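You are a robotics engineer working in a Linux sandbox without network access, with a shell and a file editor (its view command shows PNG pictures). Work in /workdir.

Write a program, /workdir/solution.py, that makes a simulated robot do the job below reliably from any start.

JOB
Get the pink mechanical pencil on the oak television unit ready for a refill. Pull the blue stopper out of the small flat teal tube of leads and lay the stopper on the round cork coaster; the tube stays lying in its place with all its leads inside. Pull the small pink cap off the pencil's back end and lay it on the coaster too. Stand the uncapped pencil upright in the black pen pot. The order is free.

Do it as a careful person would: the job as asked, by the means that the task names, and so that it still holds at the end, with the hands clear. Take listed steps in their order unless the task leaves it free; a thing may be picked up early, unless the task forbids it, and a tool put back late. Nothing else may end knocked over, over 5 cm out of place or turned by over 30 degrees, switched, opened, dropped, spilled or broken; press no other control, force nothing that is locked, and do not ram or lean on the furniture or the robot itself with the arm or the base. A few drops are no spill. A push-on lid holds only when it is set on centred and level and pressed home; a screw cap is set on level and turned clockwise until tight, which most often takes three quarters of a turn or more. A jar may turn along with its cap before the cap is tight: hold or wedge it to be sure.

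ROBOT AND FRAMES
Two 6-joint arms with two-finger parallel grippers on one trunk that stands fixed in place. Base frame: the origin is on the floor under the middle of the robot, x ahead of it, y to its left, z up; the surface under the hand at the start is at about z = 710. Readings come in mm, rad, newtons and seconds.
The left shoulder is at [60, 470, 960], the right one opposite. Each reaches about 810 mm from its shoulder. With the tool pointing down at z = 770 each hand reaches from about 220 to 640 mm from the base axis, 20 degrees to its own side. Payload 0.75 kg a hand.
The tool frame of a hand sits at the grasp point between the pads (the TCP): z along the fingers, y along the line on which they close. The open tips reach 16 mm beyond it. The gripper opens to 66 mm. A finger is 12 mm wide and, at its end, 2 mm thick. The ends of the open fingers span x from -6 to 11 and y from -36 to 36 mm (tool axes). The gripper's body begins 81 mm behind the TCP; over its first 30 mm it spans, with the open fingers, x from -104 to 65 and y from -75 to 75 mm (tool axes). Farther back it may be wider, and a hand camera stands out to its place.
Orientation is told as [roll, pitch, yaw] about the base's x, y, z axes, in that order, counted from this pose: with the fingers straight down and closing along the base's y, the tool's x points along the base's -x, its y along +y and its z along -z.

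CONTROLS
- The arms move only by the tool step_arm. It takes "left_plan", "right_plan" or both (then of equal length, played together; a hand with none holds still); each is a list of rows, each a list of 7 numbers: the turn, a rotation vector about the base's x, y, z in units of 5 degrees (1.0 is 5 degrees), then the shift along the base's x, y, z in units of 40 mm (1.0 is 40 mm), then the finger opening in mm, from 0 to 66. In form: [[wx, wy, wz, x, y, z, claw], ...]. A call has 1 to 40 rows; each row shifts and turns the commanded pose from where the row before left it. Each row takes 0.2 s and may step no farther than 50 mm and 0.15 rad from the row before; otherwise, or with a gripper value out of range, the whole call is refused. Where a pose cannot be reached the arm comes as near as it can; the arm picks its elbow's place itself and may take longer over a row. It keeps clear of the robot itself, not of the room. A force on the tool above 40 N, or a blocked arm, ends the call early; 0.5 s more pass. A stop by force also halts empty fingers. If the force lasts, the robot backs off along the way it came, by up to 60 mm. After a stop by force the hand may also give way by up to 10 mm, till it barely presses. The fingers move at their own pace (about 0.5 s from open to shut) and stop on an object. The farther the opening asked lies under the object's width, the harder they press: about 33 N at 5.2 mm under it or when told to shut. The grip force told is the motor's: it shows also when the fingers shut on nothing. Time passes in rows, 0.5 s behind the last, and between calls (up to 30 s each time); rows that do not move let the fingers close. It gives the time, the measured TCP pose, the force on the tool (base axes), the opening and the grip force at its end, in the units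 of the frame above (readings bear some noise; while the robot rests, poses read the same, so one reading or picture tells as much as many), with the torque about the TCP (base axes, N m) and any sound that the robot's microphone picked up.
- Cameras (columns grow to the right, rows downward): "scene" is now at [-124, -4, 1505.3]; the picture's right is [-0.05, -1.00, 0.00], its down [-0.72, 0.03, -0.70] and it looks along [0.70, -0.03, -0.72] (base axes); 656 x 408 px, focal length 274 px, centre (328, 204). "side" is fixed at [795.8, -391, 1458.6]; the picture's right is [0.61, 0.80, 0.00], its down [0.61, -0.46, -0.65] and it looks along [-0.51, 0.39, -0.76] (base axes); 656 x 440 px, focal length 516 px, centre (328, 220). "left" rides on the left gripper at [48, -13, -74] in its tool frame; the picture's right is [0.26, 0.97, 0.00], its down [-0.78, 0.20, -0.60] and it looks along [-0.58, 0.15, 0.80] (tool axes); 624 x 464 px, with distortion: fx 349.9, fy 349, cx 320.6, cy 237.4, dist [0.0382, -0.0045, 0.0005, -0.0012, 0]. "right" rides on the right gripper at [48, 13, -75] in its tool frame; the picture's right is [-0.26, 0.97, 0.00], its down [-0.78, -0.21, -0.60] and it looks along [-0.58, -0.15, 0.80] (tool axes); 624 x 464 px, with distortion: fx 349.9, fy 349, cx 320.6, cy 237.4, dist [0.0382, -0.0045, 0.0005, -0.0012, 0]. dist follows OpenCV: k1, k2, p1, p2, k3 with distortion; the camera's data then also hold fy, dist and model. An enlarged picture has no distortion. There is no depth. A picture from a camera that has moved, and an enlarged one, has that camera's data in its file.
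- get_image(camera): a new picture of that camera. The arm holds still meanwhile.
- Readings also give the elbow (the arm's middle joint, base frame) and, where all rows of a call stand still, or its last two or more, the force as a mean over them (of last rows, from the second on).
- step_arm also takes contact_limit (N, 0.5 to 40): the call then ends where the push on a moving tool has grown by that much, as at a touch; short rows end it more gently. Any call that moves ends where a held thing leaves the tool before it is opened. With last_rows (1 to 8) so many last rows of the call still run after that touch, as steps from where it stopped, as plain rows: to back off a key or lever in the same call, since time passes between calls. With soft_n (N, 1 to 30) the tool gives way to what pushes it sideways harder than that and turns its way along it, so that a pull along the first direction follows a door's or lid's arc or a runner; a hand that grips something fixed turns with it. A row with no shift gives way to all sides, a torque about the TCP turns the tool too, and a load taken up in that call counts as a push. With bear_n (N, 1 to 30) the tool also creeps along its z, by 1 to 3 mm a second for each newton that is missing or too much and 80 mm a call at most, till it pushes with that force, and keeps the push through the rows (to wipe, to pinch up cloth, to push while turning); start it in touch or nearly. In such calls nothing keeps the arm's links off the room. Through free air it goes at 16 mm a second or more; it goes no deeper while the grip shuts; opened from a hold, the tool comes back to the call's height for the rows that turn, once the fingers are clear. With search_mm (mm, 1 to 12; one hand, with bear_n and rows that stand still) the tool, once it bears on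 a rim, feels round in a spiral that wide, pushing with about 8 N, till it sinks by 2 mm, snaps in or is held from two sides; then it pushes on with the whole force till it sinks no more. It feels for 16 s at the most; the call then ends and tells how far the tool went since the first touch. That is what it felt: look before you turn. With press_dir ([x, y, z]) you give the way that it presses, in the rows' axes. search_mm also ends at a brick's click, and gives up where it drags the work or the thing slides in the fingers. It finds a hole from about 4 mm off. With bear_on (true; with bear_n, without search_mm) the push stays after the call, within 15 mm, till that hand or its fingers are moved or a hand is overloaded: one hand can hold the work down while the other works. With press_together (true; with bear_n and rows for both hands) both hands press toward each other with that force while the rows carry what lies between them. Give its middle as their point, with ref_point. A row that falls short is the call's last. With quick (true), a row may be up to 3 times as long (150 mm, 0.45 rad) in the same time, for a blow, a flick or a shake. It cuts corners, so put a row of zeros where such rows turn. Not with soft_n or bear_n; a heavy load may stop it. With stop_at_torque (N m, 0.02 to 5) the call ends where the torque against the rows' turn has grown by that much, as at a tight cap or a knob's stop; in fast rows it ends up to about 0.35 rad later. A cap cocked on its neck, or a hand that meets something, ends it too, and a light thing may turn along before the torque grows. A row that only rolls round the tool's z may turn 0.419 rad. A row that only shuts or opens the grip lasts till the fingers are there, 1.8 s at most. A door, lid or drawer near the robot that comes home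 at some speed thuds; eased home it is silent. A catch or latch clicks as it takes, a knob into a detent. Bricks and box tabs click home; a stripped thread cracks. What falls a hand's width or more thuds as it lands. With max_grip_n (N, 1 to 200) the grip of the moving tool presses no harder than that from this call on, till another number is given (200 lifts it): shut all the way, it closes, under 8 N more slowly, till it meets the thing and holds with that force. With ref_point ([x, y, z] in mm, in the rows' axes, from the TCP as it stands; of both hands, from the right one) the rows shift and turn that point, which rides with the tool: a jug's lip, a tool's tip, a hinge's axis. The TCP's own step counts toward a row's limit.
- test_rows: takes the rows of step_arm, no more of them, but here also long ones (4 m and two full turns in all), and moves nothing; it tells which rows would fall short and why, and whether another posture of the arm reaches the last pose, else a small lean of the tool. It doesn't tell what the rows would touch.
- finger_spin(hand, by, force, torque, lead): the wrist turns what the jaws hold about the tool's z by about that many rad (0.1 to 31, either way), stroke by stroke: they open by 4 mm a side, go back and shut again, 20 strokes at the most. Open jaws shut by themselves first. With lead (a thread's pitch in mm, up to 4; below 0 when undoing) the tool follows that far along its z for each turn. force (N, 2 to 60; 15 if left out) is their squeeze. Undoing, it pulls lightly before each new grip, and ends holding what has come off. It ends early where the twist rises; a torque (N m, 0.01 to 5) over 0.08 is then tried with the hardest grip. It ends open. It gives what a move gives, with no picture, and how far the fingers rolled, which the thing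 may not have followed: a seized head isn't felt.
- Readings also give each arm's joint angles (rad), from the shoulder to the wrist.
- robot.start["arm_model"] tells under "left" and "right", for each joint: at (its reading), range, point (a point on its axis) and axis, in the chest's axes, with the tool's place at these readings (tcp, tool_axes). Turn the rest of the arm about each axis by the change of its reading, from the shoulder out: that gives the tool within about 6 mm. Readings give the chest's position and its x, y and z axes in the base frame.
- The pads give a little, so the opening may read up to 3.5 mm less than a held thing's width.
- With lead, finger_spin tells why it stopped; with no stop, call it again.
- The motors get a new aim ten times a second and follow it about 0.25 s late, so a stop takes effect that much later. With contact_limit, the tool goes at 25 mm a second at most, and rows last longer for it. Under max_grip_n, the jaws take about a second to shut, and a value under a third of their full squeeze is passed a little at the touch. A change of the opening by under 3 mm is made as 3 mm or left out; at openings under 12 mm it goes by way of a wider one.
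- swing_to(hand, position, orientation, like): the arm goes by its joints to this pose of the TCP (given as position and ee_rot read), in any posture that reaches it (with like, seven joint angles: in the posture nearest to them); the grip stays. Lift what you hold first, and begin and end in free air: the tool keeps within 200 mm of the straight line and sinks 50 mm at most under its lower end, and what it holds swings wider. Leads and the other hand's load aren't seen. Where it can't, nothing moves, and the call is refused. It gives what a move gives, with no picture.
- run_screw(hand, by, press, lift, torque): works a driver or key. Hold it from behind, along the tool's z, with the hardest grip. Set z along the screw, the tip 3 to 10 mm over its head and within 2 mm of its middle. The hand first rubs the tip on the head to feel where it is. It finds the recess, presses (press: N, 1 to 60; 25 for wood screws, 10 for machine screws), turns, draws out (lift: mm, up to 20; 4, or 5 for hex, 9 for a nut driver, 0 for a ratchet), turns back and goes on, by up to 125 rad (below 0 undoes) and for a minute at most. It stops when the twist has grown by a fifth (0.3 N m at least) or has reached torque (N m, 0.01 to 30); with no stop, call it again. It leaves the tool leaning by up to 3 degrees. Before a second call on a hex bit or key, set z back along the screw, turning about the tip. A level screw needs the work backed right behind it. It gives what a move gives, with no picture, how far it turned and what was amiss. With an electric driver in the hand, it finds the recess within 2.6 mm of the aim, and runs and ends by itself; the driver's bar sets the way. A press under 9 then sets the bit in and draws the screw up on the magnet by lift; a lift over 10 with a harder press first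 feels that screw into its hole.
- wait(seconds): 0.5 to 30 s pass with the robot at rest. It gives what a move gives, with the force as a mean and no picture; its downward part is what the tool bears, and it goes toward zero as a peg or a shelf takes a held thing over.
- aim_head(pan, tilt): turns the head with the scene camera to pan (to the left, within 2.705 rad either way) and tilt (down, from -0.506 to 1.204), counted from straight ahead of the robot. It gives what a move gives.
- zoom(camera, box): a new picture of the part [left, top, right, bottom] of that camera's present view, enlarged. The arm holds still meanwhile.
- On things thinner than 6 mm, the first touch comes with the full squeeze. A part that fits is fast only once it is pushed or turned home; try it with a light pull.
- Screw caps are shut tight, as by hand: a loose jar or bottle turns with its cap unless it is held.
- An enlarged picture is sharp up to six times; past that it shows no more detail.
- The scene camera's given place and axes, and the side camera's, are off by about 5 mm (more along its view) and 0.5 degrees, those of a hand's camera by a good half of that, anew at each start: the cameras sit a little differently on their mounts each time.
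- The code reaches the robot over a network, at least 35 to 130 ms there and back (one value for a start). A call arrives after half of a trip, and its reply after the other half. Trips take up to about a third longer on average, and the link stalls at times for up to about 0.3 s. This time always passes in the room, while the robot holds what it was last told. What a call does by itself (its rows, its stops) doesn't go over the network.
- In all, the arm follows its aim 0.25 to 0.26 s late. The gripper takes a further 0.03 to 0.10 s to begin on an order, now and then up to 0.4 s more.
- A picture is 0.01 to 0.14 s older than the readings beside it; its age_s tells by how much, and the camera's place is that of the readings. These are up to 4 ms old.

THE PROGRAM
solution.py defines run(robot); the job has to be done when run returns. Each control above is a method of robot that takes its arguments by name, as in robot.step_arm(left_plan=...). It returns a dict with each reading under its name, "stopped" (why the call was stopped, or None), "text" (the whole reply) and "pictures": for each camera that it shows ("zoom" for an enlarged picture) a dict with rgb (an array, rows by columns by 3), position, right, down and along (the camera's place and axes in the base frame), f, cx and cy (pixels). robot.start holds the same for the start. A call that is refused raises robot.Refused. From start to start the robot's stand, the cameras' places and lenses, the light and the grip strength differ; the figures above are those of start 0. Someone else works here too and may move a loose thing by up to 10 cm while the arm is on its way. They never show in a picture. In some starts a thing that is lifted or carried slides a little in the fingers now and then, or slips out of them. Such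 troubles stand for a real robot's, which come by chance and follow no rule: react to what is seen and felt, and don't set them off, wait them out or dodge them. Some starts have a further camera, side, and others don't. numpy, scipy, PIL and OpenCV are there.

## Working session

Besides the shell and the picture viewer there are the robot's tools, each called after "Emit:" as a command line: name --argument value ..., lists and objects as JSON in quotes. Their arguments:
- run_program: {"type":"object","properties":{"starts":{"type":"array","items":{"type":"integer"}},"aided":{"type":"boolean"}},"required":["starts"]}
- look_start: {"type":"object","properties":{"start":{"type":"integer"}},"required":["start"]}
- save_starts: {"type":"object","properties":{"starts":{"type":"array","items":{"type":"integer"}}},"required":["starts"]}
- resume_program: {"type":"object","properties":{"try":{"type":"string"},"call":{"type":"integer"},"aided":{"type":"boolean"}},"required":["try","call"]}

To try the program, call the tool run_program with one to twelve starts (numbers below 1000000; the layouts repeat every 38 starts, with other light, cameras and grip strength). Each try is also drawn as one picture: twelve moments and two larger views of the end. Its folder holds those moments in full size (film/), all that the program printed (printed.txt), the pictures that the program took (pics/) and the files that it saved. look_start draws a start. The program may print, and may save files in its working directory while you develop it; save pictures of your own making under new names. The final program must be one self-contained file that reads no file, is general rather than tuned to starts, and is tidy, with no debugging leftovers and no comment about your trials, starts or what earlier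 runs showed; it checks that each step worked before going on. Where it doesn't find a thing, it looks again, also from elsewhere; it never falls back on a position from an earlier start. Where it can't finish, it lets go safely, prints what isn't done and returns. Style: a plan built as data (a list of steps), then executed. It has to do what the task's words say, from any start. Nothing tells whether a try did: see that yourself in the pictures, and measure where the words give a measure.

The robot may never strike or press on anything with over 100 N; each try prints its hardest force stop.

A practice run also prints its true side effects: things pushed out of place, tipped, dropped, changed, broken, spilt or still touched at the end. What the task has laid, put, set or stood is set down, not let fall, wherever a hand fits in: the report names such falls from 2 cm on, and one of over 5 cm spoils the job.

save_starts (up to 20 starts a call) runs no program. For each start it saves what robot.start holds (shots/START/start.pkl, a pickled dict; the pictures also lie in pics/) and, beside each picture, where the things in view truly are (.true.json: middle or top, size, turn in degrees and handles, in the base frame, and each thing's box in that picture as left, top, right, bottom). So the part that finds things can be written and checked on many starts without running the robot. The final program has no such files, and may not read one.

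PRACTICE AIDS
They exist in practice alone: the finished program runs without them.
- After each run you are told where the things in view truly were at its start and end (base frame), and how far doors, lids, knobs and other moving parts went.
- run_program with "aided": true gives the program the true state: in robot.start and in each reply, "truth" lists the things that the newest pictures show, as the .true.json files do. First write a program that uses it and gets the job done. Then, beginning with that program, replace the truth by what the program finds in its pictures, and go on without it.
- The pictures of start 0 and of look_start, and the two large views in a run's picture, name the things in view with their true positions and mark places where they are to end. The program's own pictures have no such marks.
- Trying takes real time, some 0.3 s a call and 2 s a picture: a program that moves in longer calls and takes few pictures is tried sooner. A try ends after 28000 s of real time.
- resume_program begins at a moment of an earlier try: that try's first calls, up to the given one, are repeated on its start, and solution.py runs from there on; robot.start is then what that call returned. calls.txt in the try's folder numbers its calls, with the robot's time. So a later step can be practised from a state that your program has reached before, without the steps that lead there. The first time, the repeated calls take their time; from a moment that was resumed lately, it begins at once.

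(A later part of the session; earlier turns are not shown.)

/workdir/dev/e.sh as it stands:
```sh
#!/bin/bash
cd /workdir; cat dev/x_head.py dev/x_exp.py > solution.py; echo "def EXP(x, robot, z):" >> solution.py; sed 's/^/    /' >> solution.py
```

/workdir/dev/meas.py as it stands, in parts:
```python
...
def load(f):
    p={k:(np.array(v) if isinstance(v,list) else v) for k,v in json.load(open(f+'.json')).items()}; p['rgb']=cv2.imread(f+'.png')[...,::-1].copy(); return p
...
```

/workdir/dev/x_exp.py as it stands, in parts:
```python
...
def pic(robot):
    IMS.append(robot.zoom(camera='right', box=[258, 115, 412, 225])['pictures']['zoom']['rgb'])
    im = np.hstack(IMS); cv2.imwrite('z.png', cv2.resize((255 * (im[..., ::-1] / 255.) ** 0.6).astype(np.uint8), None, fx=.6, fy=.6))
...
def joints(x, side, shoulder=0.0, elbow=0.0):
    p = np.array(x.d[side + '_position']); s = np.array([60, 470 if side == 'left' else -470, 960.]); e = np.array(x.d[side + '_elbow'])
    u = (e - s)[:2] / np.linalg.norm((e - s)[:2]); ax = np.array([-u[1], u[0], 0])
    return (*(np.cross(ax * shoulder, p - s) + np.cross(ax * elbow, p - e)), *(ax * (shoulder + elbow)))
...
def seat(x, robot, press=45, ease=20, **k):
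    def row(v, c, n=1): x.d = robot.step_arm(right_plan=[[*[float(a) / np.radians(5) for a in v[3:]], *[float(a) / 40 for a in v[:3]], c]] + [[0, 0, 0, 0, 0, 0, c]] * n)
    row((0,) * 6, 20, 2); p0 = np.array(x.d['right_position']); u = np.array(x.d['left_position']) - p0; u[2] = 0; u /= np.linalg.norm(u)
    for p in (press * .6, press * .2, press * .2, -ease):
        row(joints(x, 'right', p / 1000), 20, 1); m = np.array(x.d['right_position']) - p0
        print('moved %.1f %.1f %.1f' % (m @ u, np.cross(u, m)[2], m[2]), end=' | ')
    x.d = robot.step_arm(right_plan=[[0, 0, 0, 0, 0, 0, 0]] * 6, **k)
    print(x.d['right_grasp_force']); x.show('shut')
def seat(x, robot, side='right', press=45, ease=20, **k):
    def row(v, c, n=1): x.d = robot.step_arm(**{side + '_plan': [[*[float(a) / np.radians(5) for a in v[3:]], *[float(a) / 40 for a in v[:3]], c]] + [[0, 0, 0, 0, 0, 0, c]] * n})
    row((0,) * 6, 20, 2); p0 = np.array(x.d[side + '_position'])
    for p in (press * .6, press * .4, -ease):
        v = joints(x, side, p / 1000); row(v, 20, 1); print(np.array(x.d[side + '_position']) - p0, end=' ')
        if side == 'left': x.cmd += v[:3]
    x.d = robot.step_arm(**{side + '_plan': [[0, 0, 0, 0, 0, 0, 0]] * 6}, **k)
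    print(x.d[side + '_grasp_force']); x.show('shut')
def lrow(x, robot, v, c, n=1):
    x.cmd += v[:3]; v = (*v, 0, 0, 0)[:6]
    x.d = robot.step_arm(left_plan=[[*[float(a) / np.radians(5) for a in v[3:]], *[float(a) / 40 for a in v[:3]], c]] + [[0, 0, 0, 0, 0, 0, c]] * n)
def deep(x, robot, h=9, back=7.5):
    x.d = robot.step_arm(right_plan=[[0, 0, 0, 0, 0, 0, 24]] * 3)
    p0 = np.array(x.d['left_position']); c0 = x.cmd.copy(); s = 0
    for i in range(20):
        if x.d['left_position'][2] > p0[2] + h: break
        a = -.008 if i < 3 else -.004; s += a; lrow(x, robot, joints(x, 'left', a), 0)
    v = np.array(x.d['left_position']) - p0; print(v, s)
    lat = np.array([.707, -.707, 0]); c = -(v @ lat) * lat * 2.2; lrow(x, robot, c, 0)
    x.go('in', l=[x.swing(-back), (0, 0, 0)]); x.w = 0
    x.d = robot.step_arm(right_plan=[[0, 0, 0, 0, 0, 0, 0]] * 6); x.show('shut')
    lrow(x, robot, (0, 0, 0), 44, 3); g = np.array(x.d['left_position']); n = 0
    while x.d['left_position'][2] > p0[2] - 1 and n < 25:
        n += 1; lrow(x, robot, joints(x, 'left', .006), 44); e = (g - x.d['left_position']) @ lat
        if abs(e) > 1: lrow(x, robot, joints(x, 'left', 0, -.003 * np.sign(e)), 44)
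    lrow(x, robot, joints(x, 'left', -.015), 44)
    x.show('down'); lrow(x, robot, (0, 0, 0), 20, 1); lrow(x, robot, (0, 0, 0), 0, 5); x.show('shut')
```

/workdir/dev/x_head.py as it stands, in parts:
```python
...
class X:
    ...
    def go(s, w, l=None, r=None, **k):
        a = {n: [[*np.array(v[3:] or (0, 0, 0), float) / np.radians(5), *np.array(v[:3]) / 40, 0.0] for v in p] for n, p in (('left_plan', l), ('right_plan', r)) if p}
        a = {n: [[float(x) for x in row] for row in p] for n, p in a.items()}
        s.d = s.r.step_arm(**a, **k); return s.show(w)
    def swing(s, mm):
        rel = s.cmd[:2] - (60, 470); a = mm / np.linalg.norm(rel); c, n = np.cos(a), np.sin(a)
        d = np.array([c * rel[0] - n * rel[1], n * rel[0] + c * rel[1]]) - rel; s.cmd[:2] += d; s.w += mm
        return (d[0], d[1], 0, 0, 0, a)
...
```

Emit:
resume_program --try "039_start55" --call 94

```text
start 55: the program ran to its end; ended at 146 s after 7 calls; force stops 0; side effects: lead tube is still touched; picture: runs/060_start55/film.png
truly, at the start (base frame, mm): lead tube middle [465.0, 170.0, 713.0], turned -90.0 degrees; pink pencil button middle [519.0, -79.0, 715.0], slid to -0.0 (shut 0.0, open 3.0); mechanical pencil middle [520.0, -11.0, 716.0], turned 0.0 degrees; pen pot middle [640.0, -100.0, 759.0], turned -90.0 degrees; lead tube cap middle [430.0, 170.0, 713.0], turned -90.0 degrees; coaster middle [610.0, 100.0, 713.0], turned -90.0 degrees
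truly, at the end (base frame, mm): lead tube middle [457.0, 161.0, 713.0], turned -39.0 degrees; pink pencil button middle [519.0, -79.0, 715.0], slid to -0.0 (shut 0.0, open 3.0); mechanical pencil middle [520.0, -11.0, 716.0], turned 0.0 degrees; pen pot middle [640.0, -100.0, 759.0], turned -90.0 degrees; lead tube cap middle [435.0, 134.0, 714.0], turned -39.0 degrees; coaster middle [610.0, 100.0, 713.0], turned -90.0 degrees; book middle [442.0, 98.0, 487.0], turned -90.0 degrees; book middle [442.0, 170.0, 487.0], turned -90.0 degrees; book middle [442.0, 62.0, 487.0], turned -90.0 degrees; book middle [442.0, 134.0, 487.0], turned -90.0 degrees; book middle [442.0, 26.0, 487.0], turned -90.0 degrees; notebook middle [453.0, 339.0, 402.0], turned -90.0 degrees; paper sheet middle [780.0, -5.0, 710.0], its own corners [[671.0, 141.0, 710.0], [678.0, -156.0, 710.0], [888.0, -150.0, 710.0], [881.0, 147.0, 710.0]], 100% lying open
truly, parts that move: pink pencil button slides from 0 (shut) to 3 (open) mm: -0 at the start, -0 to -0 on the way, -0 at the end
start [456.3 152.5 724.8] [0 0 1] | [391.1  98.6 723.7] [ 0 -1 -1] d84.6 11.2 10.9  
[43.8 50.9]
w52 [460.8 157.9 727.5] [ -8 -20   1] | [397.1  99.9 727.8] [ 9 11 -6] d86.1 11.2 10.9  
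lead [461.6 158.9 727.4] [ -8 -19  -1] | [398.3 100.6 728.3] [16 23 -3] d86.1 11.2 10.9  
e0 [461.6 159.1 727.3] [ -8 -19   1] | [398.4 100.5 728.2] [18 26 -3] d86.2 11.2 10.9  
e1 [461.5 159.1 727.3] [ -9 -19   0] | [397.2  99.3 726. ] [15 24 -3] d87.8 11.2 10.9  
e2 [461.4 159.2 727.2] [-10 -19   0] | [396.7  98.7 725.1] [18 29 -1] d88.6 11.2 10.9  
e3 [465.2 164.7 726.7] [ 0 -7  1] | [395.5  97.3 723.4] [10 21  6] d97.0 11.2 7.3  
e4 [482.3 190.7 725.1] [-5  1  1] | [393.2  96.9 723.6] [ 0 -2  0] d129.4 11.2 0.0 stopped in row 1 (right hand): the held thing left the tool; the comma
```

```bash
cd /workdir && dev/e.sh <<'E'
dist = lambda: np.linalg.norm(np.array(x.d['right_position']) - x.d['left_position'])
def back():
    lrow(x, robot, (0, 0, 0), 24, 2)
    while x.w > -22: lrow(x, robot, x.swing(-min(20, x.w + 22)), 24, 1)
    lrow(x, robot, x.swing(2), 24, 1)
for n in (8, 11, 14, 17, 20, 23, 200):
    if x.w > 0: lrow(x, robot, x.swing(-(x.w + 20) * .7), 0, 1)
    back(); x.d = robot.step_arm(left_plan=[[0] * 7] * 7, max_grip_n=n); g, o, w0 = x.d['left_grasp_force'], x.d['left_opening'], x.w
    lrow(x, robot, x.swing(8), 0, 0); d0 = dist(); log = []
    while x.w - w0 < 60 and not x.d['stopped']:
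        g1 = x.d['left_grasp_force']; lrow(x, robot, x.swing(2), 0, 0); log.append(dist() - d0)
        if log[-1] > 3: break
    print(n, g, g1, o, 'slip at', x.w - w0, np.array(log[-5:]), x.d['left_opening'], x.d['right_opening'], x.d['stopped'])
    if x.d['stopped']: break
E
```

```text
(no output)
```

Emit:
resume_program --try "039_start52" --call 96

```text
start 52: the program ran to its end; ended at 273 s after 130 calls; force stops 0; side effects: lead tube was pushed out of place; lead tube is still touched; picture: runs/061_start52/film.png
truly, at the start (base frame, mm): lead tube middle [515.0, 120.0, 713.0], turned -90.0 degrees; pink pencil button middle [569.0, -129.0, 715.0], slid to -0.0 (shut 0.0, open 3.0); mechanical pencil middle [570.0, -61.0, 716.0], turned 0.0 degrees; pen pot middle [690.0, -150.0, 759.0], turned -90.0 degrees; lead tube cap middle [480.0, 120.0, 713.0], turned -90.0 degrees
truly, at the end (base frame, mm): lead tube middle [477.0, 137.0, 716.0], turned -44.0 degrees; pink pencil button middle [569.0, -129.0, 715.0], slid to -0.0 (shut 0.0, open 3.0); mechanical pencil middle [570.0, -61.0, 716.0], turned 0.0 degrees; pen pot middle [690.0, -150.0, 759.0], turned -90.0 degrees; fine pencil lead middle [478.0, 139.0, 715.0], turned -46.0 degrees; fine pencil lead middle [480.0, 137.0, 715.0], turned -46.0 degrees; fine pencil lead middle [478.0, 138.0, 715.0], turned -46.0 degrees; fine pencil lead middle [478.0, 136.0, 715.0], turned -46.0 degrees; fine pencil lead middle [476.0, 137.0, 715.0], turned -46.0 degrees; fine pencil lead middle [476.0, 135.0, 715.0], turned -46.0 degrees; lead tube cap middle [454.0, 112.0, 718.0], turned -44.0 degrees; coaster middle [660.0, 50.0, 713.0], turned -90.0 degrees; book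 middle [492.0, 120.0, 487.0], turned -90.0 degrees; book middle [492.0, 84.0, 487.0], turned -90.0 degrees; book middle [492.0, 48.0, 487.0], turned -90.0 degrees; book middle [492.0, 12.0, 487.0], turned -90.0 degrees
truly, parts that move: pink pencil button slides from 0 (shut) to 3 (open) mm: -0 at the start, -0 to -0 on the way, -0 at the end
start [464.9 129.3 726.3] [1 0 0] | [407.8  72.4 722.7] [ -4 -10   2] d80.7 11.1 11.1  
[42.7 46.9]
8 7.1 7.3 11.4 slip at 24 [0.3 0.3 0.3 0.6 5.4] 11.4 11.1 None
11 11.4 12.8 11.2 slip at 38.0 [0.4 0.7 0.8 1.6 5.5] 11.4 11.1 None
14 11.8 12.7 11.2 slip at 40.0 [0.7 1.2 1.8 3.  4.5] 11.4 11.1 None
17 18.0 17.5 11.1 slip at 44.0 [1.  0.9 1.  1.3 3.7] 11.6 11.1 None
20 16.5 17.3 11.1 slip at 44.0 [0.7 0.9 1.3 2.5 3.2] 11.2 11.1 None
23 21.5 22.1 11.1 slip at 46.0 [ 0.6  0.6  0.8  1.9 43.3] 10.9 0.0 stopped in row 1 (right hand): the held thing left the tool; the commanded pose is now the measured one
```

```bash
cd /workdir && sed -i 's/(8, 11, 14, 17, 20, 23, 200)/(13, 17, 21, 25)/' solution.py && tail -12 solution.py | head -3
```

```text
        lrow(x, robot, (0, 0, 0), 24, 2)
        while x.w > -22: lrow(x, robot, x.swing(-min(20, x.w + 22)), 24, 1)
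        lrow(x, robot, x.swing(2), 24, 1)
```

Emit:
resume_program --try "039_start57" --call 97

```text
start 57: the program ran to its end; ended at 264 s after 123 calls; force stops 0; side effects: lead tube is still touched; lead tube/cap is still touched; picture: runs/062_start57/film.png
truly, at the start (base frame, mm): lead tube middle [465.0, 120.0, 713.0], turned -90.0 degrees; pink pencil button middle [519.0, -129.0, 715.0], slid to -0.0 (shut 0.0, open 3.0); mechanical pencil middle [520.0, -61.0, 716.0], turned 0.0 degrees; pen pot middle [640.0, -150.0, 759.0], turned -90.0 degrees; lead tube cap middle [430.0, 120.0, 713.0], turned -90.0 degrees; pencil cap middle [519.0, -133.0, 715.0], turned 0.0 degrees; coaster middle [610.0, 50.0, 713.0], turned -90.0 degrees
truly, at the end (base frame, mm): lead tube middle [449.0, 109.0, 718.0], turned -50.0 degrees; mechanical pencil middle [520.0, -61.0, 716.0], turned 0.0 degrees; pen pot middle [640.0, -150.0, 759.0], turned -90.0 degrees; lead tube cap middle [424.0, 87.0, 722.0], turned -50.0 degrees; fine pencil lead middle [451.0, 110.0, 716.0], turned -49.0 degrees; fine pencil lead middle [449.0, 113.0, 716.0], turned -50.0 degrees; fine pencil lead middle [450.0, 111.0, 716.0], turned -50.0 degrees; fine pencil lead middle [450.0, 109.0, 717.0], turned -50.0 degrees; fine pencil lead middle [448.0, 110.0, 717.0], turned -51.0 degrees; fine pencil lead middle [447.0, 109.0, 717.0], turned -50.0 degrees; coaster middle [610.0, 50.0, 713.0], turned -90.0 degrees; book middle [442.0, 120.0, 487.0], turned -90.0 degrees; book middle [442.0, 84.0, 487.0], turned -90.0 degrees; book middle [442.0, 48.0, 487.0], turned -90.0 degrees; book middle [442.0, 12.0, 487.0], turned -90.0 degrees; book middle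 [442.0, -24.0, 487.0], turned -90.0 degrees
truly, parts that move: pink pencil button slides from 0 (shut) to 3 (open) mm: -0 at the start, -0 to -0 on the way, -0 at the end
start [464.1 131.7 727.9] [ 1 -1 -1] | [409.5  66.  725. ] [-3 -5  2] d85.5 11.0 10.8  
[38.9 37. ]
13 14.6 14.4 11.3 slip at 60 [1.3 1.4 1.5 1.7 6.8] 11.5 10.8 None
17 14.7 14.3 11.3 slip at 60.0 [1.5 1.8 1.8 1.8 1.7] 11.3 10.8 None
21 19.3 19.9 11.0 slip at 50.0 [1.  1.  1.2 2.1 3.8] 11.0 10.8 None
25 21.4 21.7 10.8 slip at 60.0 [1.6 1.6 1.7 1.8 1.7] 10.8 10.8 None
```

```bash
cd /workdir && dev/e.sh <<'E'
seat(x, robot, 'left', ease=30)
seat(x, robot, ease=25)
pic(robot)
x.go('w52', l=[x.swing(6.5) for i in range(8)])
x.go('lead', r=[joints(x, 'right', .006, 0)])
for i in range(12):
    if x.go('e%d' % i, r=[joints(x, 'right', .000, .005)]) or x.d['right_opening'] < 9: break
E
```

```text
(no output)
```

Emit:
resume_program --try "039_start58" --call 96

```text
start 58: the program ran to its end; ended at 173 s after 20 calls; force stops 1, the hardest at 40 N; side effects: lead tube is still touched; lead tube/cap is still touched; picture: runs/063_start58/film.png
truly, at the start (base frame, mm): lead tube middle [415.0, 120.0, 713.0], turned -90.0 degrees; pink pencil button middle [469.0, -129.0, 715.0], slid to -0.0 (shut 0.0, open 3.0); mechanical pencil middle [470.0, -61.0, 716.0], turned 0.0 degrees; pen pot middle [590.0, -150.0, 759.0], turned -90.0 degrees; lead tube cap middle [380.0, 120.0, 713.0], turned -90.0 degrees; fine pencil lead middle [414.0, 119.0, 712.0], turned -90.0 degrees; fine pencil lead middle [416.0, 118.0, 712.0], turned -90.0 degrees; coaster middle [560.0, 50.0, 713.0], turned -90.0 degrees
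truly, at the end (base frame, mm): lead tube middle [424.0, 120.0, 714.0], turned -47.0 degrees; mechanical pencil middle [470.0, -61.0, 716.0], turned 0.0 degrees; pen pot middle [590.0, -150.0, 759.0], turned -90.0 degrees; lead tube cap middle [399.0, 96.0, 714.0], turned -47.0 degrees; fine pencil lead middle [423.0, 123.0, 713.0], turned -47.0 degrees; fine pencil lead middle [427.0, 119.0, 713.0], turned -45.0 degrees; fine pencil lead middle [424.0, 121.0, 713.0], turned -46.0 degrees; fine pencil lead middle [424.0, 119.0, 713.0], turned -46.0 degrees; fine pencil lead middle [421.0, 120.0, 713.0], turned -47.0 degrees; fine pencil lead middle [422.0, 118.0, 713.0], turned -46.0 degrees; coaster middle [560.0, 50.0, 713.0], turned -90.0 degrees; paper sheet middle [730.0, -55.0, 710.0], its own corners [[621.0, 91.0, 710.0], [628.0, -206.0, 710.0], [838.0, -200.0, 710.0], [831.0, 97.0, 710.0]], 100% lying open
truly, parts that move: pink pencil button slides from 0 (shut) to 3 (open) mm: -0 at the start, -0 to -0 on the way, -0 at the end
start [443.6 139.1 721.6] [1 0 1] | [377.6  94.  723.4] [ 0 -3  0] d80.0 11.1 10.8  
[40.4 44. ]
[ 0.   0.  -0.1] [ 0.3  0.  -0.4] [ 0.3  0.  -0.2] 33.0
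shut [444.1 139.3 721.4] [-12   8   7] | [377.9  94.3 724.2] [-1 -4  0] d80.1 11.1 10.8  
[ 0.5  0.6 -1.1] [ 0.5  0.7 -1.1] [ 0.4  0.7 -1.1] 33.0
shut [444.4 138.9 721.7] [-7  5  7] | [378.9  94.7 723.3] [-1 -2  6] d79.0 11.1 10.8  
w52 [447.2 143.4 721.6] [-28  -9   8] | [384.   95.3 725.6] [6 1 2] d79.5 11.1 11.1  
lead [448.4 144.4 721.5] [-25 -11   7] | [384.4  96.1 726.1] [9 8 1] d80.3 11.1 11.1  
e0 [448.7 144.7 721.5] [-24 -12   7] | [384.7  96.3 726.2] [6 0 2] d80.4 11.1 10.8  
e1 [448.7 144.7 721.4] [-23 -12   5] | [384.8  96.2 726.2] [10 11  0] d80.4 11.1 10.8  
e2 [448.7 144.7 721.3] [-22 -14   5] | [384.8  96.  726. ] [10 10  2] d80.5 11.1 10.8  
e3 [448.8 144.8 721.2] [-21 -13   5] | [384.4  95.1 725.2] [20 31 -2] d81.4 11.1 11.1  
e4 [448.4 144.7 721. ] [-21 -12   5] | [383.3  94.4 723.7] [18 30 -3] d82.3 11.1 11.1  
e5 [448.4 144.7 720.9] [-20 -14   5] | [383.3  94.2 723.5] [17 27 -1] d82.4 11.1 11.1  
e6 [448.4 144.2 721. ] [-4  2  3] | [382.8  94.  723.4] [ -5 -12   3] d82.6 11.1 10.8 stopped in row 1 (right hand): the force on the tool passed its limit
```

```bash
cd /workdir && dev/e.sh <<'E'
deep(x, robot, 7, 6)
pic(robot)
if x.d['left_opening'] > 5:
    x.go('w48', l=[x.swing(6) for i in range(8)])
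    u = np.array(x.d['right_position']) - x.d['left_position']; u[2] = 0; u /= np.linalg.norm(u)
    x.go('tug', r=[tuple(15 * u + (0, 0, 2))] * 2)
    pic(robot)
E
```

```text
(no output)
```

Emit:
resume_program --try "039_start58" --call 96

```text
start 58: the program ran to its end; ended at 219 s after 65 calls; force stops 2, the hardest at 40 N; side effects: lead tube is still touched; lead tube/cap is still touched; picture: runs/064_start58/film.png
truly, at the start (base frame, mm): lead tube middle [415.0, 120.0, 713.0], turned -90.0 degrees; pink pencil button middle [469.0, -129.0, 715.0], slid to -0.0 (shut 0.0, open 3.0); mechanical pencil middle [470.0, -61.0, 716.0], turned 0.0 degrees; pen pot middle [590.0, -150.0, 759.0], turned -90.0 degrees; lead tube cap middle [380.0, 120.0, 713.0], turned -90.0 degrees; fine pencil lead middle [414.0, 119.0, 712.0], turned -90.0 degrees; fine pencil lead middle [416.0, 118.0, 712.0], turned -90.0 degrees; coaster middle [560.0, 50.0, 713.0], turned -90.0 degrees
truly, at the end (base frame, mm): lead tube middle [421.0, 121.0, 725.0], turned -47.0 degrees; mechanical pencil middle [470.0, -61.0, 716.0], turned 0.0 degrees; pen pot middle [590.0, -150.0, 759.0], turned -90.0 degrees; lead tube cap middle [395.0, 98.0, 736.0], turned -50.0 degrees; fine pencil lead middle [421.0, 117.0, 724.0], turned -47.0 degrees; fine pencil lead middle [419.0, 119.0, 724.0], turned -47.0 degrees; fine pencil lead middle [418.0, 117.0, 724.0], turned -47.0 degrees; fine pencil lead middle [419.0, 116.0, 724.0], turned -47.0 degrees; fine pencil lead middle [417.0, 114.0, 724.0], turned -47.0 degrees; fine pencil lead middle [417.0, 116.0, 724.0], turned -47.0 degrees; coaster middle [560.0, 50.0, 713.0], turned -90.0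 degrees; paper sheet middle [730.0, -55.0, 710.0], its own corners [[621.0, 91.0, 710.0], [628.0, -206.0, 710.0], [838.0, -200.0, 710.0], [831.0, 97.0, 710.0]], 100% lying open
truly, parts that move: pink pencil button slides from 0 (shut) to 3 (open) mm: -0 at the start, -0 to -0 on the way, -0 at the end
start [443.6 139.1 721.6] [1 0 1] | [377.6  94.  723.4] [ 0 -3  0] d80.0 11.1 10.8  
[40.4 44. ]
[ 4.9 -3.1  8.7] -0.048000000000000015
in [438.9 140.4 731.7] [ 4 -2 -7] | [378.4  95.3 725.1] [ 0 -1  1] d75.7 11.1 24.0  
shut [439.4 139.6 732.6] [ 5 -4 -7] | [377.   96.1 725.3] [-2 -1  0] d76.4 11.1 11.1  
down [437.8 138.8 721.3] [1 0 8] | [378.4  96.1 725.6] [0 0 2] d73.3 43.5 11.1  
shut [438.5 139.2 721.3] [ 6 -2  9] | [377.9  96.4 725.6] [-3 -4  1] d74.3 10.8 11.1  
w48 [442.2 143.2 720.9] [ -2 -24   3] | [383.3  97.6 728.8] [ 6  8 -4] d74.9 10.8 11.3  
tug [445.  145.7 721.5] [ 2 -2  0] | [379.9  97.6 737.5] [ -9 -22   9] d82.5 10.8 11.1 stopped in row 2 (right hand): the force on the tool passed its limit  POP
```

```bash
cd /workdir && dev/e.sh <<'E'
x.go('w48', l=[x.swing(6) for i in range(8)])
u = np.array(x.d['right_position']) - x.d['left_position']; u[2] = 0; u /= np.linalg.norm(u)
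x.go('tug', r=[tuple(15 * u + (0, 0, 2))] * 2)
E
```

```text
(no output)
```

Emit:
resume_program --try "039_start58" --call 96

```text
start 58: the program ran to its end; ended at 154 s after 2 calls; force stops 1, the hardest at 40 N; side effects: lead tube is still touched; picture: runs/065_start58/film.png
truly, at the start (base frame, mm): lead tube middle [415.0, 120.0, 713.0], turned -90.0 degrees; pink pencil button middle [469.0, -129.0, 715.0], slid to -0.0 (shut 0.0, open 3.0); mechanical pencil middle [470.0, -61.0, 716.0], turned 0.0 degrees; pen pot middle [590.0, -150.0, 759.0], turned -90.0 degrees; lead tube cap middle [380.0, 120.0, 713.0], turned -90.0 degrees; fine pencil lead middle [414.0, 119.0, 712.0], turned -90.0 degrees; fine pencil lead middle [416.0, 118.0, 712.0], turned -90.0 degrees; coaster middle [560.0, 50.0, 713.0], turned -90.0 degrees
truly, at the end (base frame, mm): lead tube middle [427.0, 121.0, 718.0], turned -47.0 degrees; mechanical pencil middle [470.0, -61.0, 716.0], turned 0.0 degrees; pen pot middle [590.0, -150.0, 759.0], turned -90.0 degrees; lead tube cap middle [402.0, 97.0, 719.0], turned -47.0 degrees; fine pencil lead middle [426.0, 123.0, 717.0], turned -47.0 degrees; fine pencil lead middle [429.0, 120.0, 717.0], turned -46.0 degrees; fine pencil lead middle [426.0, 121.0, 717.0], turned -46.0 degrees; fine pencil lead middle [427.0, 119.0, 717.0], turned -46.0 degrees; fine pencil lead middle [424.0, 121.0, 717.0], turned -47.0 degrees; fine pencil lead middle [425.0, 119.0, 717.0], turned -47.0 degrees; coaster middle [560.0, 50.0, 713.0], turned -90.0 degrees; paper sheet middle [730.0, -55.0, 710.0], its own corners [[621.0, 91.0, 710.0], [628.0, -206.0, 710.0], [838.0, -200.0, 710.0], [831.0, 97.0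, 710.0]], 100% lying open
truly, parts that move: pink pencil button slides from 0 (shut) to 3 (open) mm: -0 at the start, -0 to -0 on the way, -0 at the end
start [443.6 139.1 721.6] [1 0 1] | [377.6  94.  723.4] [ 0 -3  0] d80.0 11.1 10.8  
[40.4 44. ]
w48 [450.3 145.  725.4] [-18 -12   5] | [386.1  96.4 729.6] [ 8  7 -4] d80.6 11.1 10.8  
tug [451.6 145.8 725.3] [-3  2  0] | [384.   95.4 736.3] [ -9 -20   7] d85.0 11.1 0.3 stopped in row 2 (right hand): the force on the tool passed its limit
```

Emit:
resume_program --try "039_start55" --call 94

```text
start 55: the program ran to its end; ended at 143 s after 2 calls; force stops 1, the hardest at 40 N; side effects: lead tube was pushed out of place; lead tube is still touched; picture: runs/066_start55/film.png
truly, at the start (base frame, mm): lead tube middle [465.0, 170.0, 713.0], turned -90.0 degrees; pink pencil button middle [519.0, -79.0, 715.0], slid to -0.0 (shut 0.0, open 3.0); mechanical pencil middle [520.0, -11.0, 716.0], turned 0.0 degrees; pen pot middle [640.0, -100.0, 759.0], turned -90.0 degrees; lead tube cap middle [430.0, 170.0, 713.0], turned -90.0 degrees; coaster middle [610.0, 100.0, 713.0], turned -90.0 degrees
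truly, at the end (base frame, mm): lead tube middle [435.0, 131.0, 717.0], turned -42.0 degrees; pink pencil button middle [519.0, -79.0, 715.0], slid to -0.0 (shut 0.0, open 3.0); mechanical pencil middle [520.0, -11.0, 716.0], turned 0.0 degrees; pen pot middle [640.0, -100.0, 759.0], turned -90.0 degrees; lead tube cap middle [413.0, 105.0, 719.0], turned -42.0 degrees; fine pencil lead middle [434.0, 132.0, 716.0], turned -42.0 degrees; fine pencil lead middle [437.0, 129.0, 716.0], turned -42.0 degrees; fine pencil lead middle [435.0, 129.0, 716.0], turned -42.0 degrees; fine pencil lead middle [435.0, 127.0, 717.0], turned -42.0 degrees; fine pencil lead middle [432.0, 128.0, 717.0], turned -42.0 degrees; fine pencil lead middle [433.0, 126.0, 717.0], turned -42.0 degrees; coaster middle [610.0, 100.0, 713.0], turned -90.0 degrees; book middle [442.0, 170.0, 487.0], turned -90.0 degrees; book middle [442.0, 134.0, 487.0], turned -90.0 degrees; book middle [442.0, 98.0, 487.0], turned -90.0 degrees; book middle [442.0, 62.0, 487.0], turned -90.0 degrees
truly, parts that move: pink pencil button slides from 0 (shut) to 3 (open) mm: -0 at the start, -0 to -0 on the way, -0 at the end
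start [456.3 152.5 724.8] [0 0 1] | [391.1  98.6 723.7] [ 0 -1 -1] d84.6 11.2 10.9  
[43.8 50.9]
w48 [460.7 157.6 727.2] [-14 -16   2] | [397.1  99.7 727.5] [ 9 11 -6] d86.0 11.2 10.9  
tug [462.5 158.5 727.3] [-5  2  0] | [395.6  99.9 736.9] [ -9 -21   6] d89.5 11.2 0.3 stopped in row 2 (right hand): the force on the tool passed its limit
```

```bash
cd /workdir && sed -i 's/^def deep(x, robot, h=9, back=7.5):/def deep(x, robot, h=9, back=7.5, both=True):/; s/^    lrow(x, robot, (0, 0, 0), 44, 3); g = /    if not both: return\n&/' dev/x_exp.py && dev/e.sh <<'E'
deep(x, robot, 5, 4.5, False)
pic(robot)
x.go('w48', l=[x.swing(6) for i in range(8)])
u = np.array(x.d['right_position']) - x.d['left_position']; u[2] = 0; u /= np.linalg.norm(u)
x.go('tug', r=[tuple(15 * u + (0, 0, -1))] * 2)
pic(robot)
E
```

```text
(no output)
```

Emit:
resume_program --try "039_start58" --call 96

```text
start 58: the program ran to its end; ended at 167 s after 15 calls; force stops 1, the hardest at 40 N; side effects: lead tube is still touched; lead tube/cap is still touched; picture: runs/067_start58/film.png
truly, at the start (base frame, mm): lead tube middle [415.0, 120.0, 713.0], turned -90.0 degrees; pink pencil button middle [469.0, -129.0, 715.0], slid to -0.0 (shut 0.0, open 3.0); mechanical pencil middle [470.0, -61.0, 716.0], turned 0.0 degrees; pen pot middle [590.0, -150.0, 759.0], turned -90.0 degrees; lead tube cap middle [380.0, 120.0, 713.0], turned -90.0 degrees; fine pencil lead middle [414.0, 119.0, 712.0], turned -90.0 degrees; fine pencil lead middle [416.0, 118.0, 712.0], turned -90.0 degrees; coaster middle [560.0, 50.0, 713.0], turned -90.0 degrees
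truly, at the end (base frame, mm): lead tube middle [421.0, 121.0, 726.0], turned -48.0 degrees; mechanical pencil middle [470.0, -61.0, 716.0], turned 0.0 degrees; pen pot middle [590.0, -150.0, 759.0], turned -90.0 degrees; lead tube cap middle [396.0, 98.0, 727.0], turned -48.0 degrees; fine pencil lead middle [421.0, 125.0, 725.0], turned -48.0 degrees; fine pencil lead middle [424.0, 121.0, 725.0], turned -46.0 degrees; fine pencil lead middle [421.0, 122.0, 725.0], turned -47.0 degrees; fine pencil lead middle [421.0, 120.0, 725.0], turned -47.0 degrees; fine pencil lead middle [419.0, 122.0, 725.0], turned -48.0 degrees; fine pencil lead middle [419.0, 120.0, 725.0], turned -47.0 degrees; coaster middle [560.0, 50.0, 713.0], turned -90.0 degrees; paper sheet middle [730.0, -55.0, 710.0], its own corners [[621.0, 91.0, 710.0], [628.0, -206.0, 710.0], [838.0, -200.0, 710.0], [831.0, 97.0, 710.0]], 100% lying open
truly, parts that move: pink pencil button slides from 0 (shut) to 3 (open) mm: -0 at the start, -0 to -0 on the way, -0 at the end
start [443.6 139.1 721.6] [1 0 1] | [377.6  94.  723.4] [ 0 -3  0] d80.0 11.1 10.8  
[40.4 44. ]
[ 3.8 -2.   5.8] -0.04000000000000001
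in [440.8 139.1 728.6] [10 -6 -8] | [378.4  95.2 725. ] [ 0 -3  0] d76.4 11.1 24.0  
shut [440.6 139.  729. ] [ 9 -5 -8] | [377.6  95.3 725. ] [-1 -1  1] d76.8 11.1 11.1  
w48 [444.8 144.7 732.5] [-10 -17  -6] | [383.3  97.8 729.6] [ 7  8 -3] d77.4 11.1 11.1  
tug [446.1 146.  732.9] [-2  3  1] | [379.6  96.4 732.8] [-11 -25   7] d83.0 11.1 11.1 stopped in row 2 (right hand): the force on the tool passed its limit
```

Emit:
resume_program --try "039_start55" --call 94

```text
start 55: the program ran to its end; ended at 155 s after 15 calls; force stops 1, the hardest at 40 N; side effects: lead tube was pushed out of place; lead tube is still touched; lead tube/cap is still touched; picture: runs/068_start55/film.png
truly, at the start (base frame, mm): lead tube middle [465.0, 170.0, 713.0], turned -90.0 degrees; pink pencil button middle [519.0, -79.0, 715.0], slid to -0.0 (shut 0.0, open 3.0); mechanical pencil middle [520.0, -11.0, 716.0], turned 0.0 degrees; pen pot middle [640.0, -100.0, 759.0], turned -90.0 degrees; lead tube cap middle [430.0, 170.0, 713.0], turned -90.0 degrees; coaster middle [610.0, 100.0, 713.0], turned -90.0 degrees
truly, at the end (base frame, mm): lead tube middle [429.0, 128.0, 726.0], turned -43.0 degrees; pink pencil button middle [519.0, -79.0, 715.0], slid to -0.0 (shut 0.0, open 3.0); mechanical pencil middle [520.0, -11.0, 716.0], turned 0.0 degrees; pen pot middle [640.0, -100.0, 759.0], turned -90.0 degrees; lead tube cap middle [406.0, 103.0, 728.0], turned -44.0 degrees; fine pencil lead middle [429.0, 131.0, 725.0], turned -43.0 degrees; fine pencil lead middle [432.0, 128.0, 725.0], turned -43.0 degrees; fine pencil lead middle [428.0, 126.0, 725.0], turned -43.0 degrees; fine pencil lead middle [430.0, 129.0, 725.0],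 turned -43.0 degrees; fine pencil lead middle [428.0, 128.0, 725.0], turned -43.0 degrees; fine pencil lead middle [430.0, 127.0, 725.0], turned -43.0 degrees; coaster middle [610.0, 100.0, 713.0], turned -90.0 degrees; book middle [442.0, 170.0, 487.0], turned -90.0 degrees; book middle [442.0, 98.0, 487.0], turned -90.0 degrees; book middle [442.0, 134.0, 487.0], turned -90.0 degrees; book middle [442.0, 62.0, 487.0], turned -90.0 degrees
truly, parts that move: pink pencil button slides from 0 (shut) to 3 (open) mm: -0 at the start, -0 to -0 on the way, -0 at the end
start [456.3 152.5 724.8] [0 0 1] | [391.1  98.6 723.7] [ 0 -1 -1] d84.6 11.2 10.9  
[43.8 50.9]
[ 2.7 -1.8  5.1] -0.04000000000000001
in [452.  151.9 731.2] [12 -5 -8] | [391.1  98.7 724.2] [ 1  0 -1] d81.2 11.2 23.9  
shut [452.4 151.6 731.8] [10 -5 -8] | [390.4  99.3 724.3] [1 2 0] d81.5 11.2 11.2  
w48 [457.  155.6 735.3] [ -7 -20  -6] | [395.5 100.6 727.9] [ 7  8 -4] d82.8 11.2 11.2  
tug [460.  159.3 735.5] [ 6  1 -1] | [392.9  98.7 733.2] [-14 -25   6] d90.4 10.9 11.2 stopped in row 2 (right hand): the force on the tool passed its limit
```

```bash
cd /workdir && python3 - <<'E'
import pickle,numpy as np,cv2,sys
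sys.path.insert(0,'.')
ims=[]
for s in (50,51,56,59):
    V=pickle.load(open('runs/029_start%d/views.pkl'%s,'rb'))
    H=[v for v in V if v['kind']=='hand' and v['parts'][0][0]=='teal' and len(v['parts'])==4]
    if not H: print(s,'none'); continue
    v=H[-2]; p=v['picture']; rgb=p['rgb']; P=v['found'][0]; C=v['pose']
    q=np.linalg.inv(C)@P@np.array([20,0,3,1.]); u=p['f']*q[0]/q[2]+p['cx']; w=p['f']*q[1]/q[2]+p['cy']
    c=cv2.getRectSubPix(np.ascontiguousarray(rgb[...,::-1]),(200,200),(float(u),float(w)))
    ims.append(cv2.resize((255*(c/255.)**.7).astype(np.uint8),(400,400),interpolation=cv2.INTER_CUBIC))
cv2.imwrite('/tmp/a.png',np.hstack(ims))
E
```

```text
(no output)
```

View /tmp/a.png

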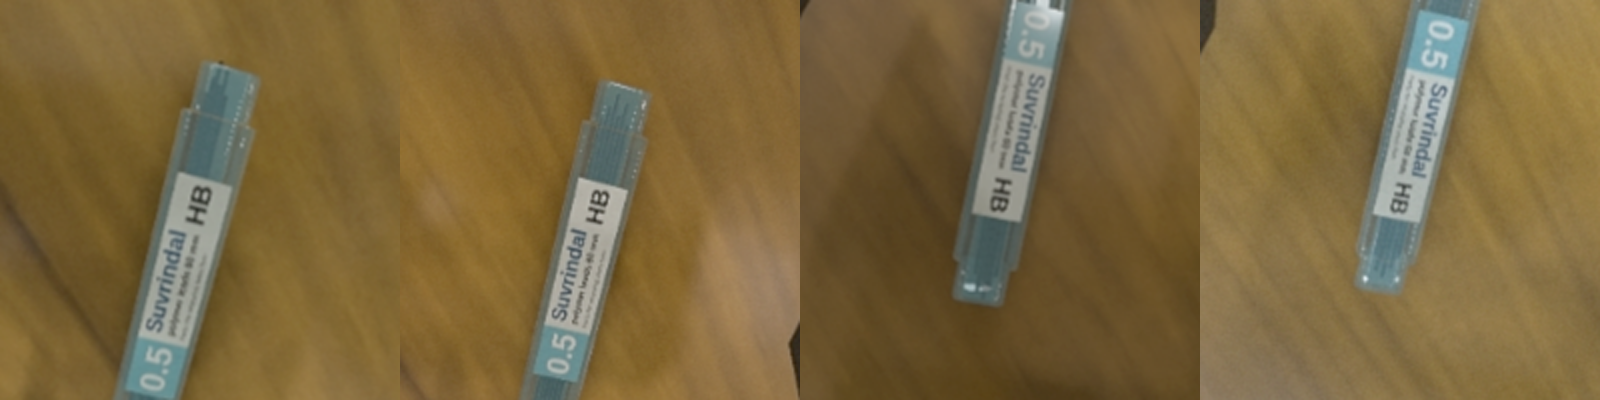

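```bash
cd /workdir && dev/e.sh <<'E'
deep(x, robot, 8, 6, False)
x.go('w52', l=[x.swing(6.5) for i in range(8)])
x.go('lead', r=[joints(x, 'right', .022, 0)])
for i in range(12):
    if x.go('e%d' % i, r=[joints(x, 'right', .001, .006)]) or x.d['right_opening'] < 9: break
E
```

```text
(no output)
```

Emit:
resume_program --try "039_start58" --call 96

```text
start 58: the program ran to its end; ended at 174 s after 22 calls; force stops 0; side effects: lead tube was pushed out of place; lead tube is still touched; lead tube/cap is still touched; picture: runs/069_start58/film.png
truly, at the start (base frame, mm): lead tube middle [415.0, 120.0, 713.0], turned -90.0 degrees; pink pencil button middle [469.0, -129.0, 715.0], slid to -0.0 (shut 0.0, open 3.0); mechanical pencil middle [470.0, -61.0, 716.0], turned 0.0 degrees; pen pot middle [590.0, -150.0, 759.0], turned -90.0 degrees; lead tube cap middle [380.0, 120.0, 713.0], turned -90.0 degrees; fine pencil lead middle [414.0, 119.0, 712.0], turned -90.0 degrees; fine pencil lead middle [416.0, 118.0, 712.0], turned -90.0 degrees; coaster middle [560.0, 50.0, 713.0], turned -90.0 degrees
truly, at the end (base frame, mm): lead tube middle [427.0, 127.0, 725.0], turned -45.0 degrees; mechanical pencil middle [470.0, -61.0, 716.0], turned 0.0 degrees; pen pot middle [590.0, -150.0, 759.0], turned -90.0 degrees; lead tube cap middle [396.0, 95.0, 722.0], turned -47.0 degrees; fine pencil lead middle [423.0, 126.0, 723.0], turned -45.0 degrees; fine pencil lead middle [426.0, 123.0, 723.0], turned -45.0 degrees; fine pencil lead middle [423.0, 124.0, 723.0], turned -44.0 degrees; fine pencil lead middle [424.0, 122.0, 723.0], turned -44.0 degrees; fine pencil lead middle [421.0, 123.0, 723.0], turned -45.0 degrees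; fine pencil lead middle [422.0, 121.0, 723.0], turned -45.0 degrees; coaster middle [560.0, 50.0, 713.0], turned -90.0 degrees; paper sheet middle [730.0, -55.0, 710.0], its own corners [[621.0, 91.0, 710.0], [628.0, -206.0, 710.0], [838.0, -200.0, 710.0], [831.0, 97.0, 710.0]], 100% lying open
truly, parts that move: pink pencil button slides from 0 (shut) to 3 (open) mm: -0 at the start, -0 to -0 on the way, -0 at the end
start [443.6 139.1 721.6] [1 0 1] | [377.6  94.  723.4] [ 0 -3  0] d80.0 11.1 10.8  
[40.4 44. ]
[ 4.9 -3.1  8.7] -0.048000000000000015
in [438.9 140.4 731.7] [ 4 -2 -7] | [378.4  95.3 725.1] [ 0 -1  1] d75.7 11.1 24.0  
shut [439.4 139.6 732.6] [ 5 -4 -7] | [377.   96.1 725.3] [-2 -1  0] d76.4 11.1 11.1  
w52 [443.9 144.5 735.2] [  2 -27  -7] | [383.3  97.9 729.4] [ 6  5 -3] d76.7 11.1 11.1  
lead [445.1 145.4 735.7] [  1 -24  -7] | [384.3  98.8 730.5] [12 16  0] d76.8 11.1 11.1  
e0 [445.5 145.9 735.9] [  0 -24  -6] | [384.7  99.1 730.5] [16 29 -2] d76.9 11.1 11.1  
e1 [445.4 145.9 736. ] [ -1 -24  -8] | [384.7  98.7 730. ] [10 14  0] d77.1 11.1 11.1  
e2 [445.3 145.9 736. ] [ -2 -23  -8] | [384.7  98.7 730. ] [14 19  1] d77.0 11.1 11.1  
e3 [445.2 145.8 736.1] [ -2 -24  -8] | [384.9  98.3 729.7] [20 33 -1] d77.0 11.1 11.1  
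e4 [445.2 145.8 736.2] [ -3 -23  -7] | [382.1  95.9 726. ] [18 29  0] d81.1 11.1 11.3  
e5 [445.2 145.9 736.6] [ -3 -22  -8] | [381.4  94.5 724.1] [16 30  1] d82.9 11.1 11.3  
e6 [445.6 146.7 736.2] [  6 -14  -4] | [380.9  93.8 723.4] [6 8 9] d84.5 11.1 11.1  POP
```

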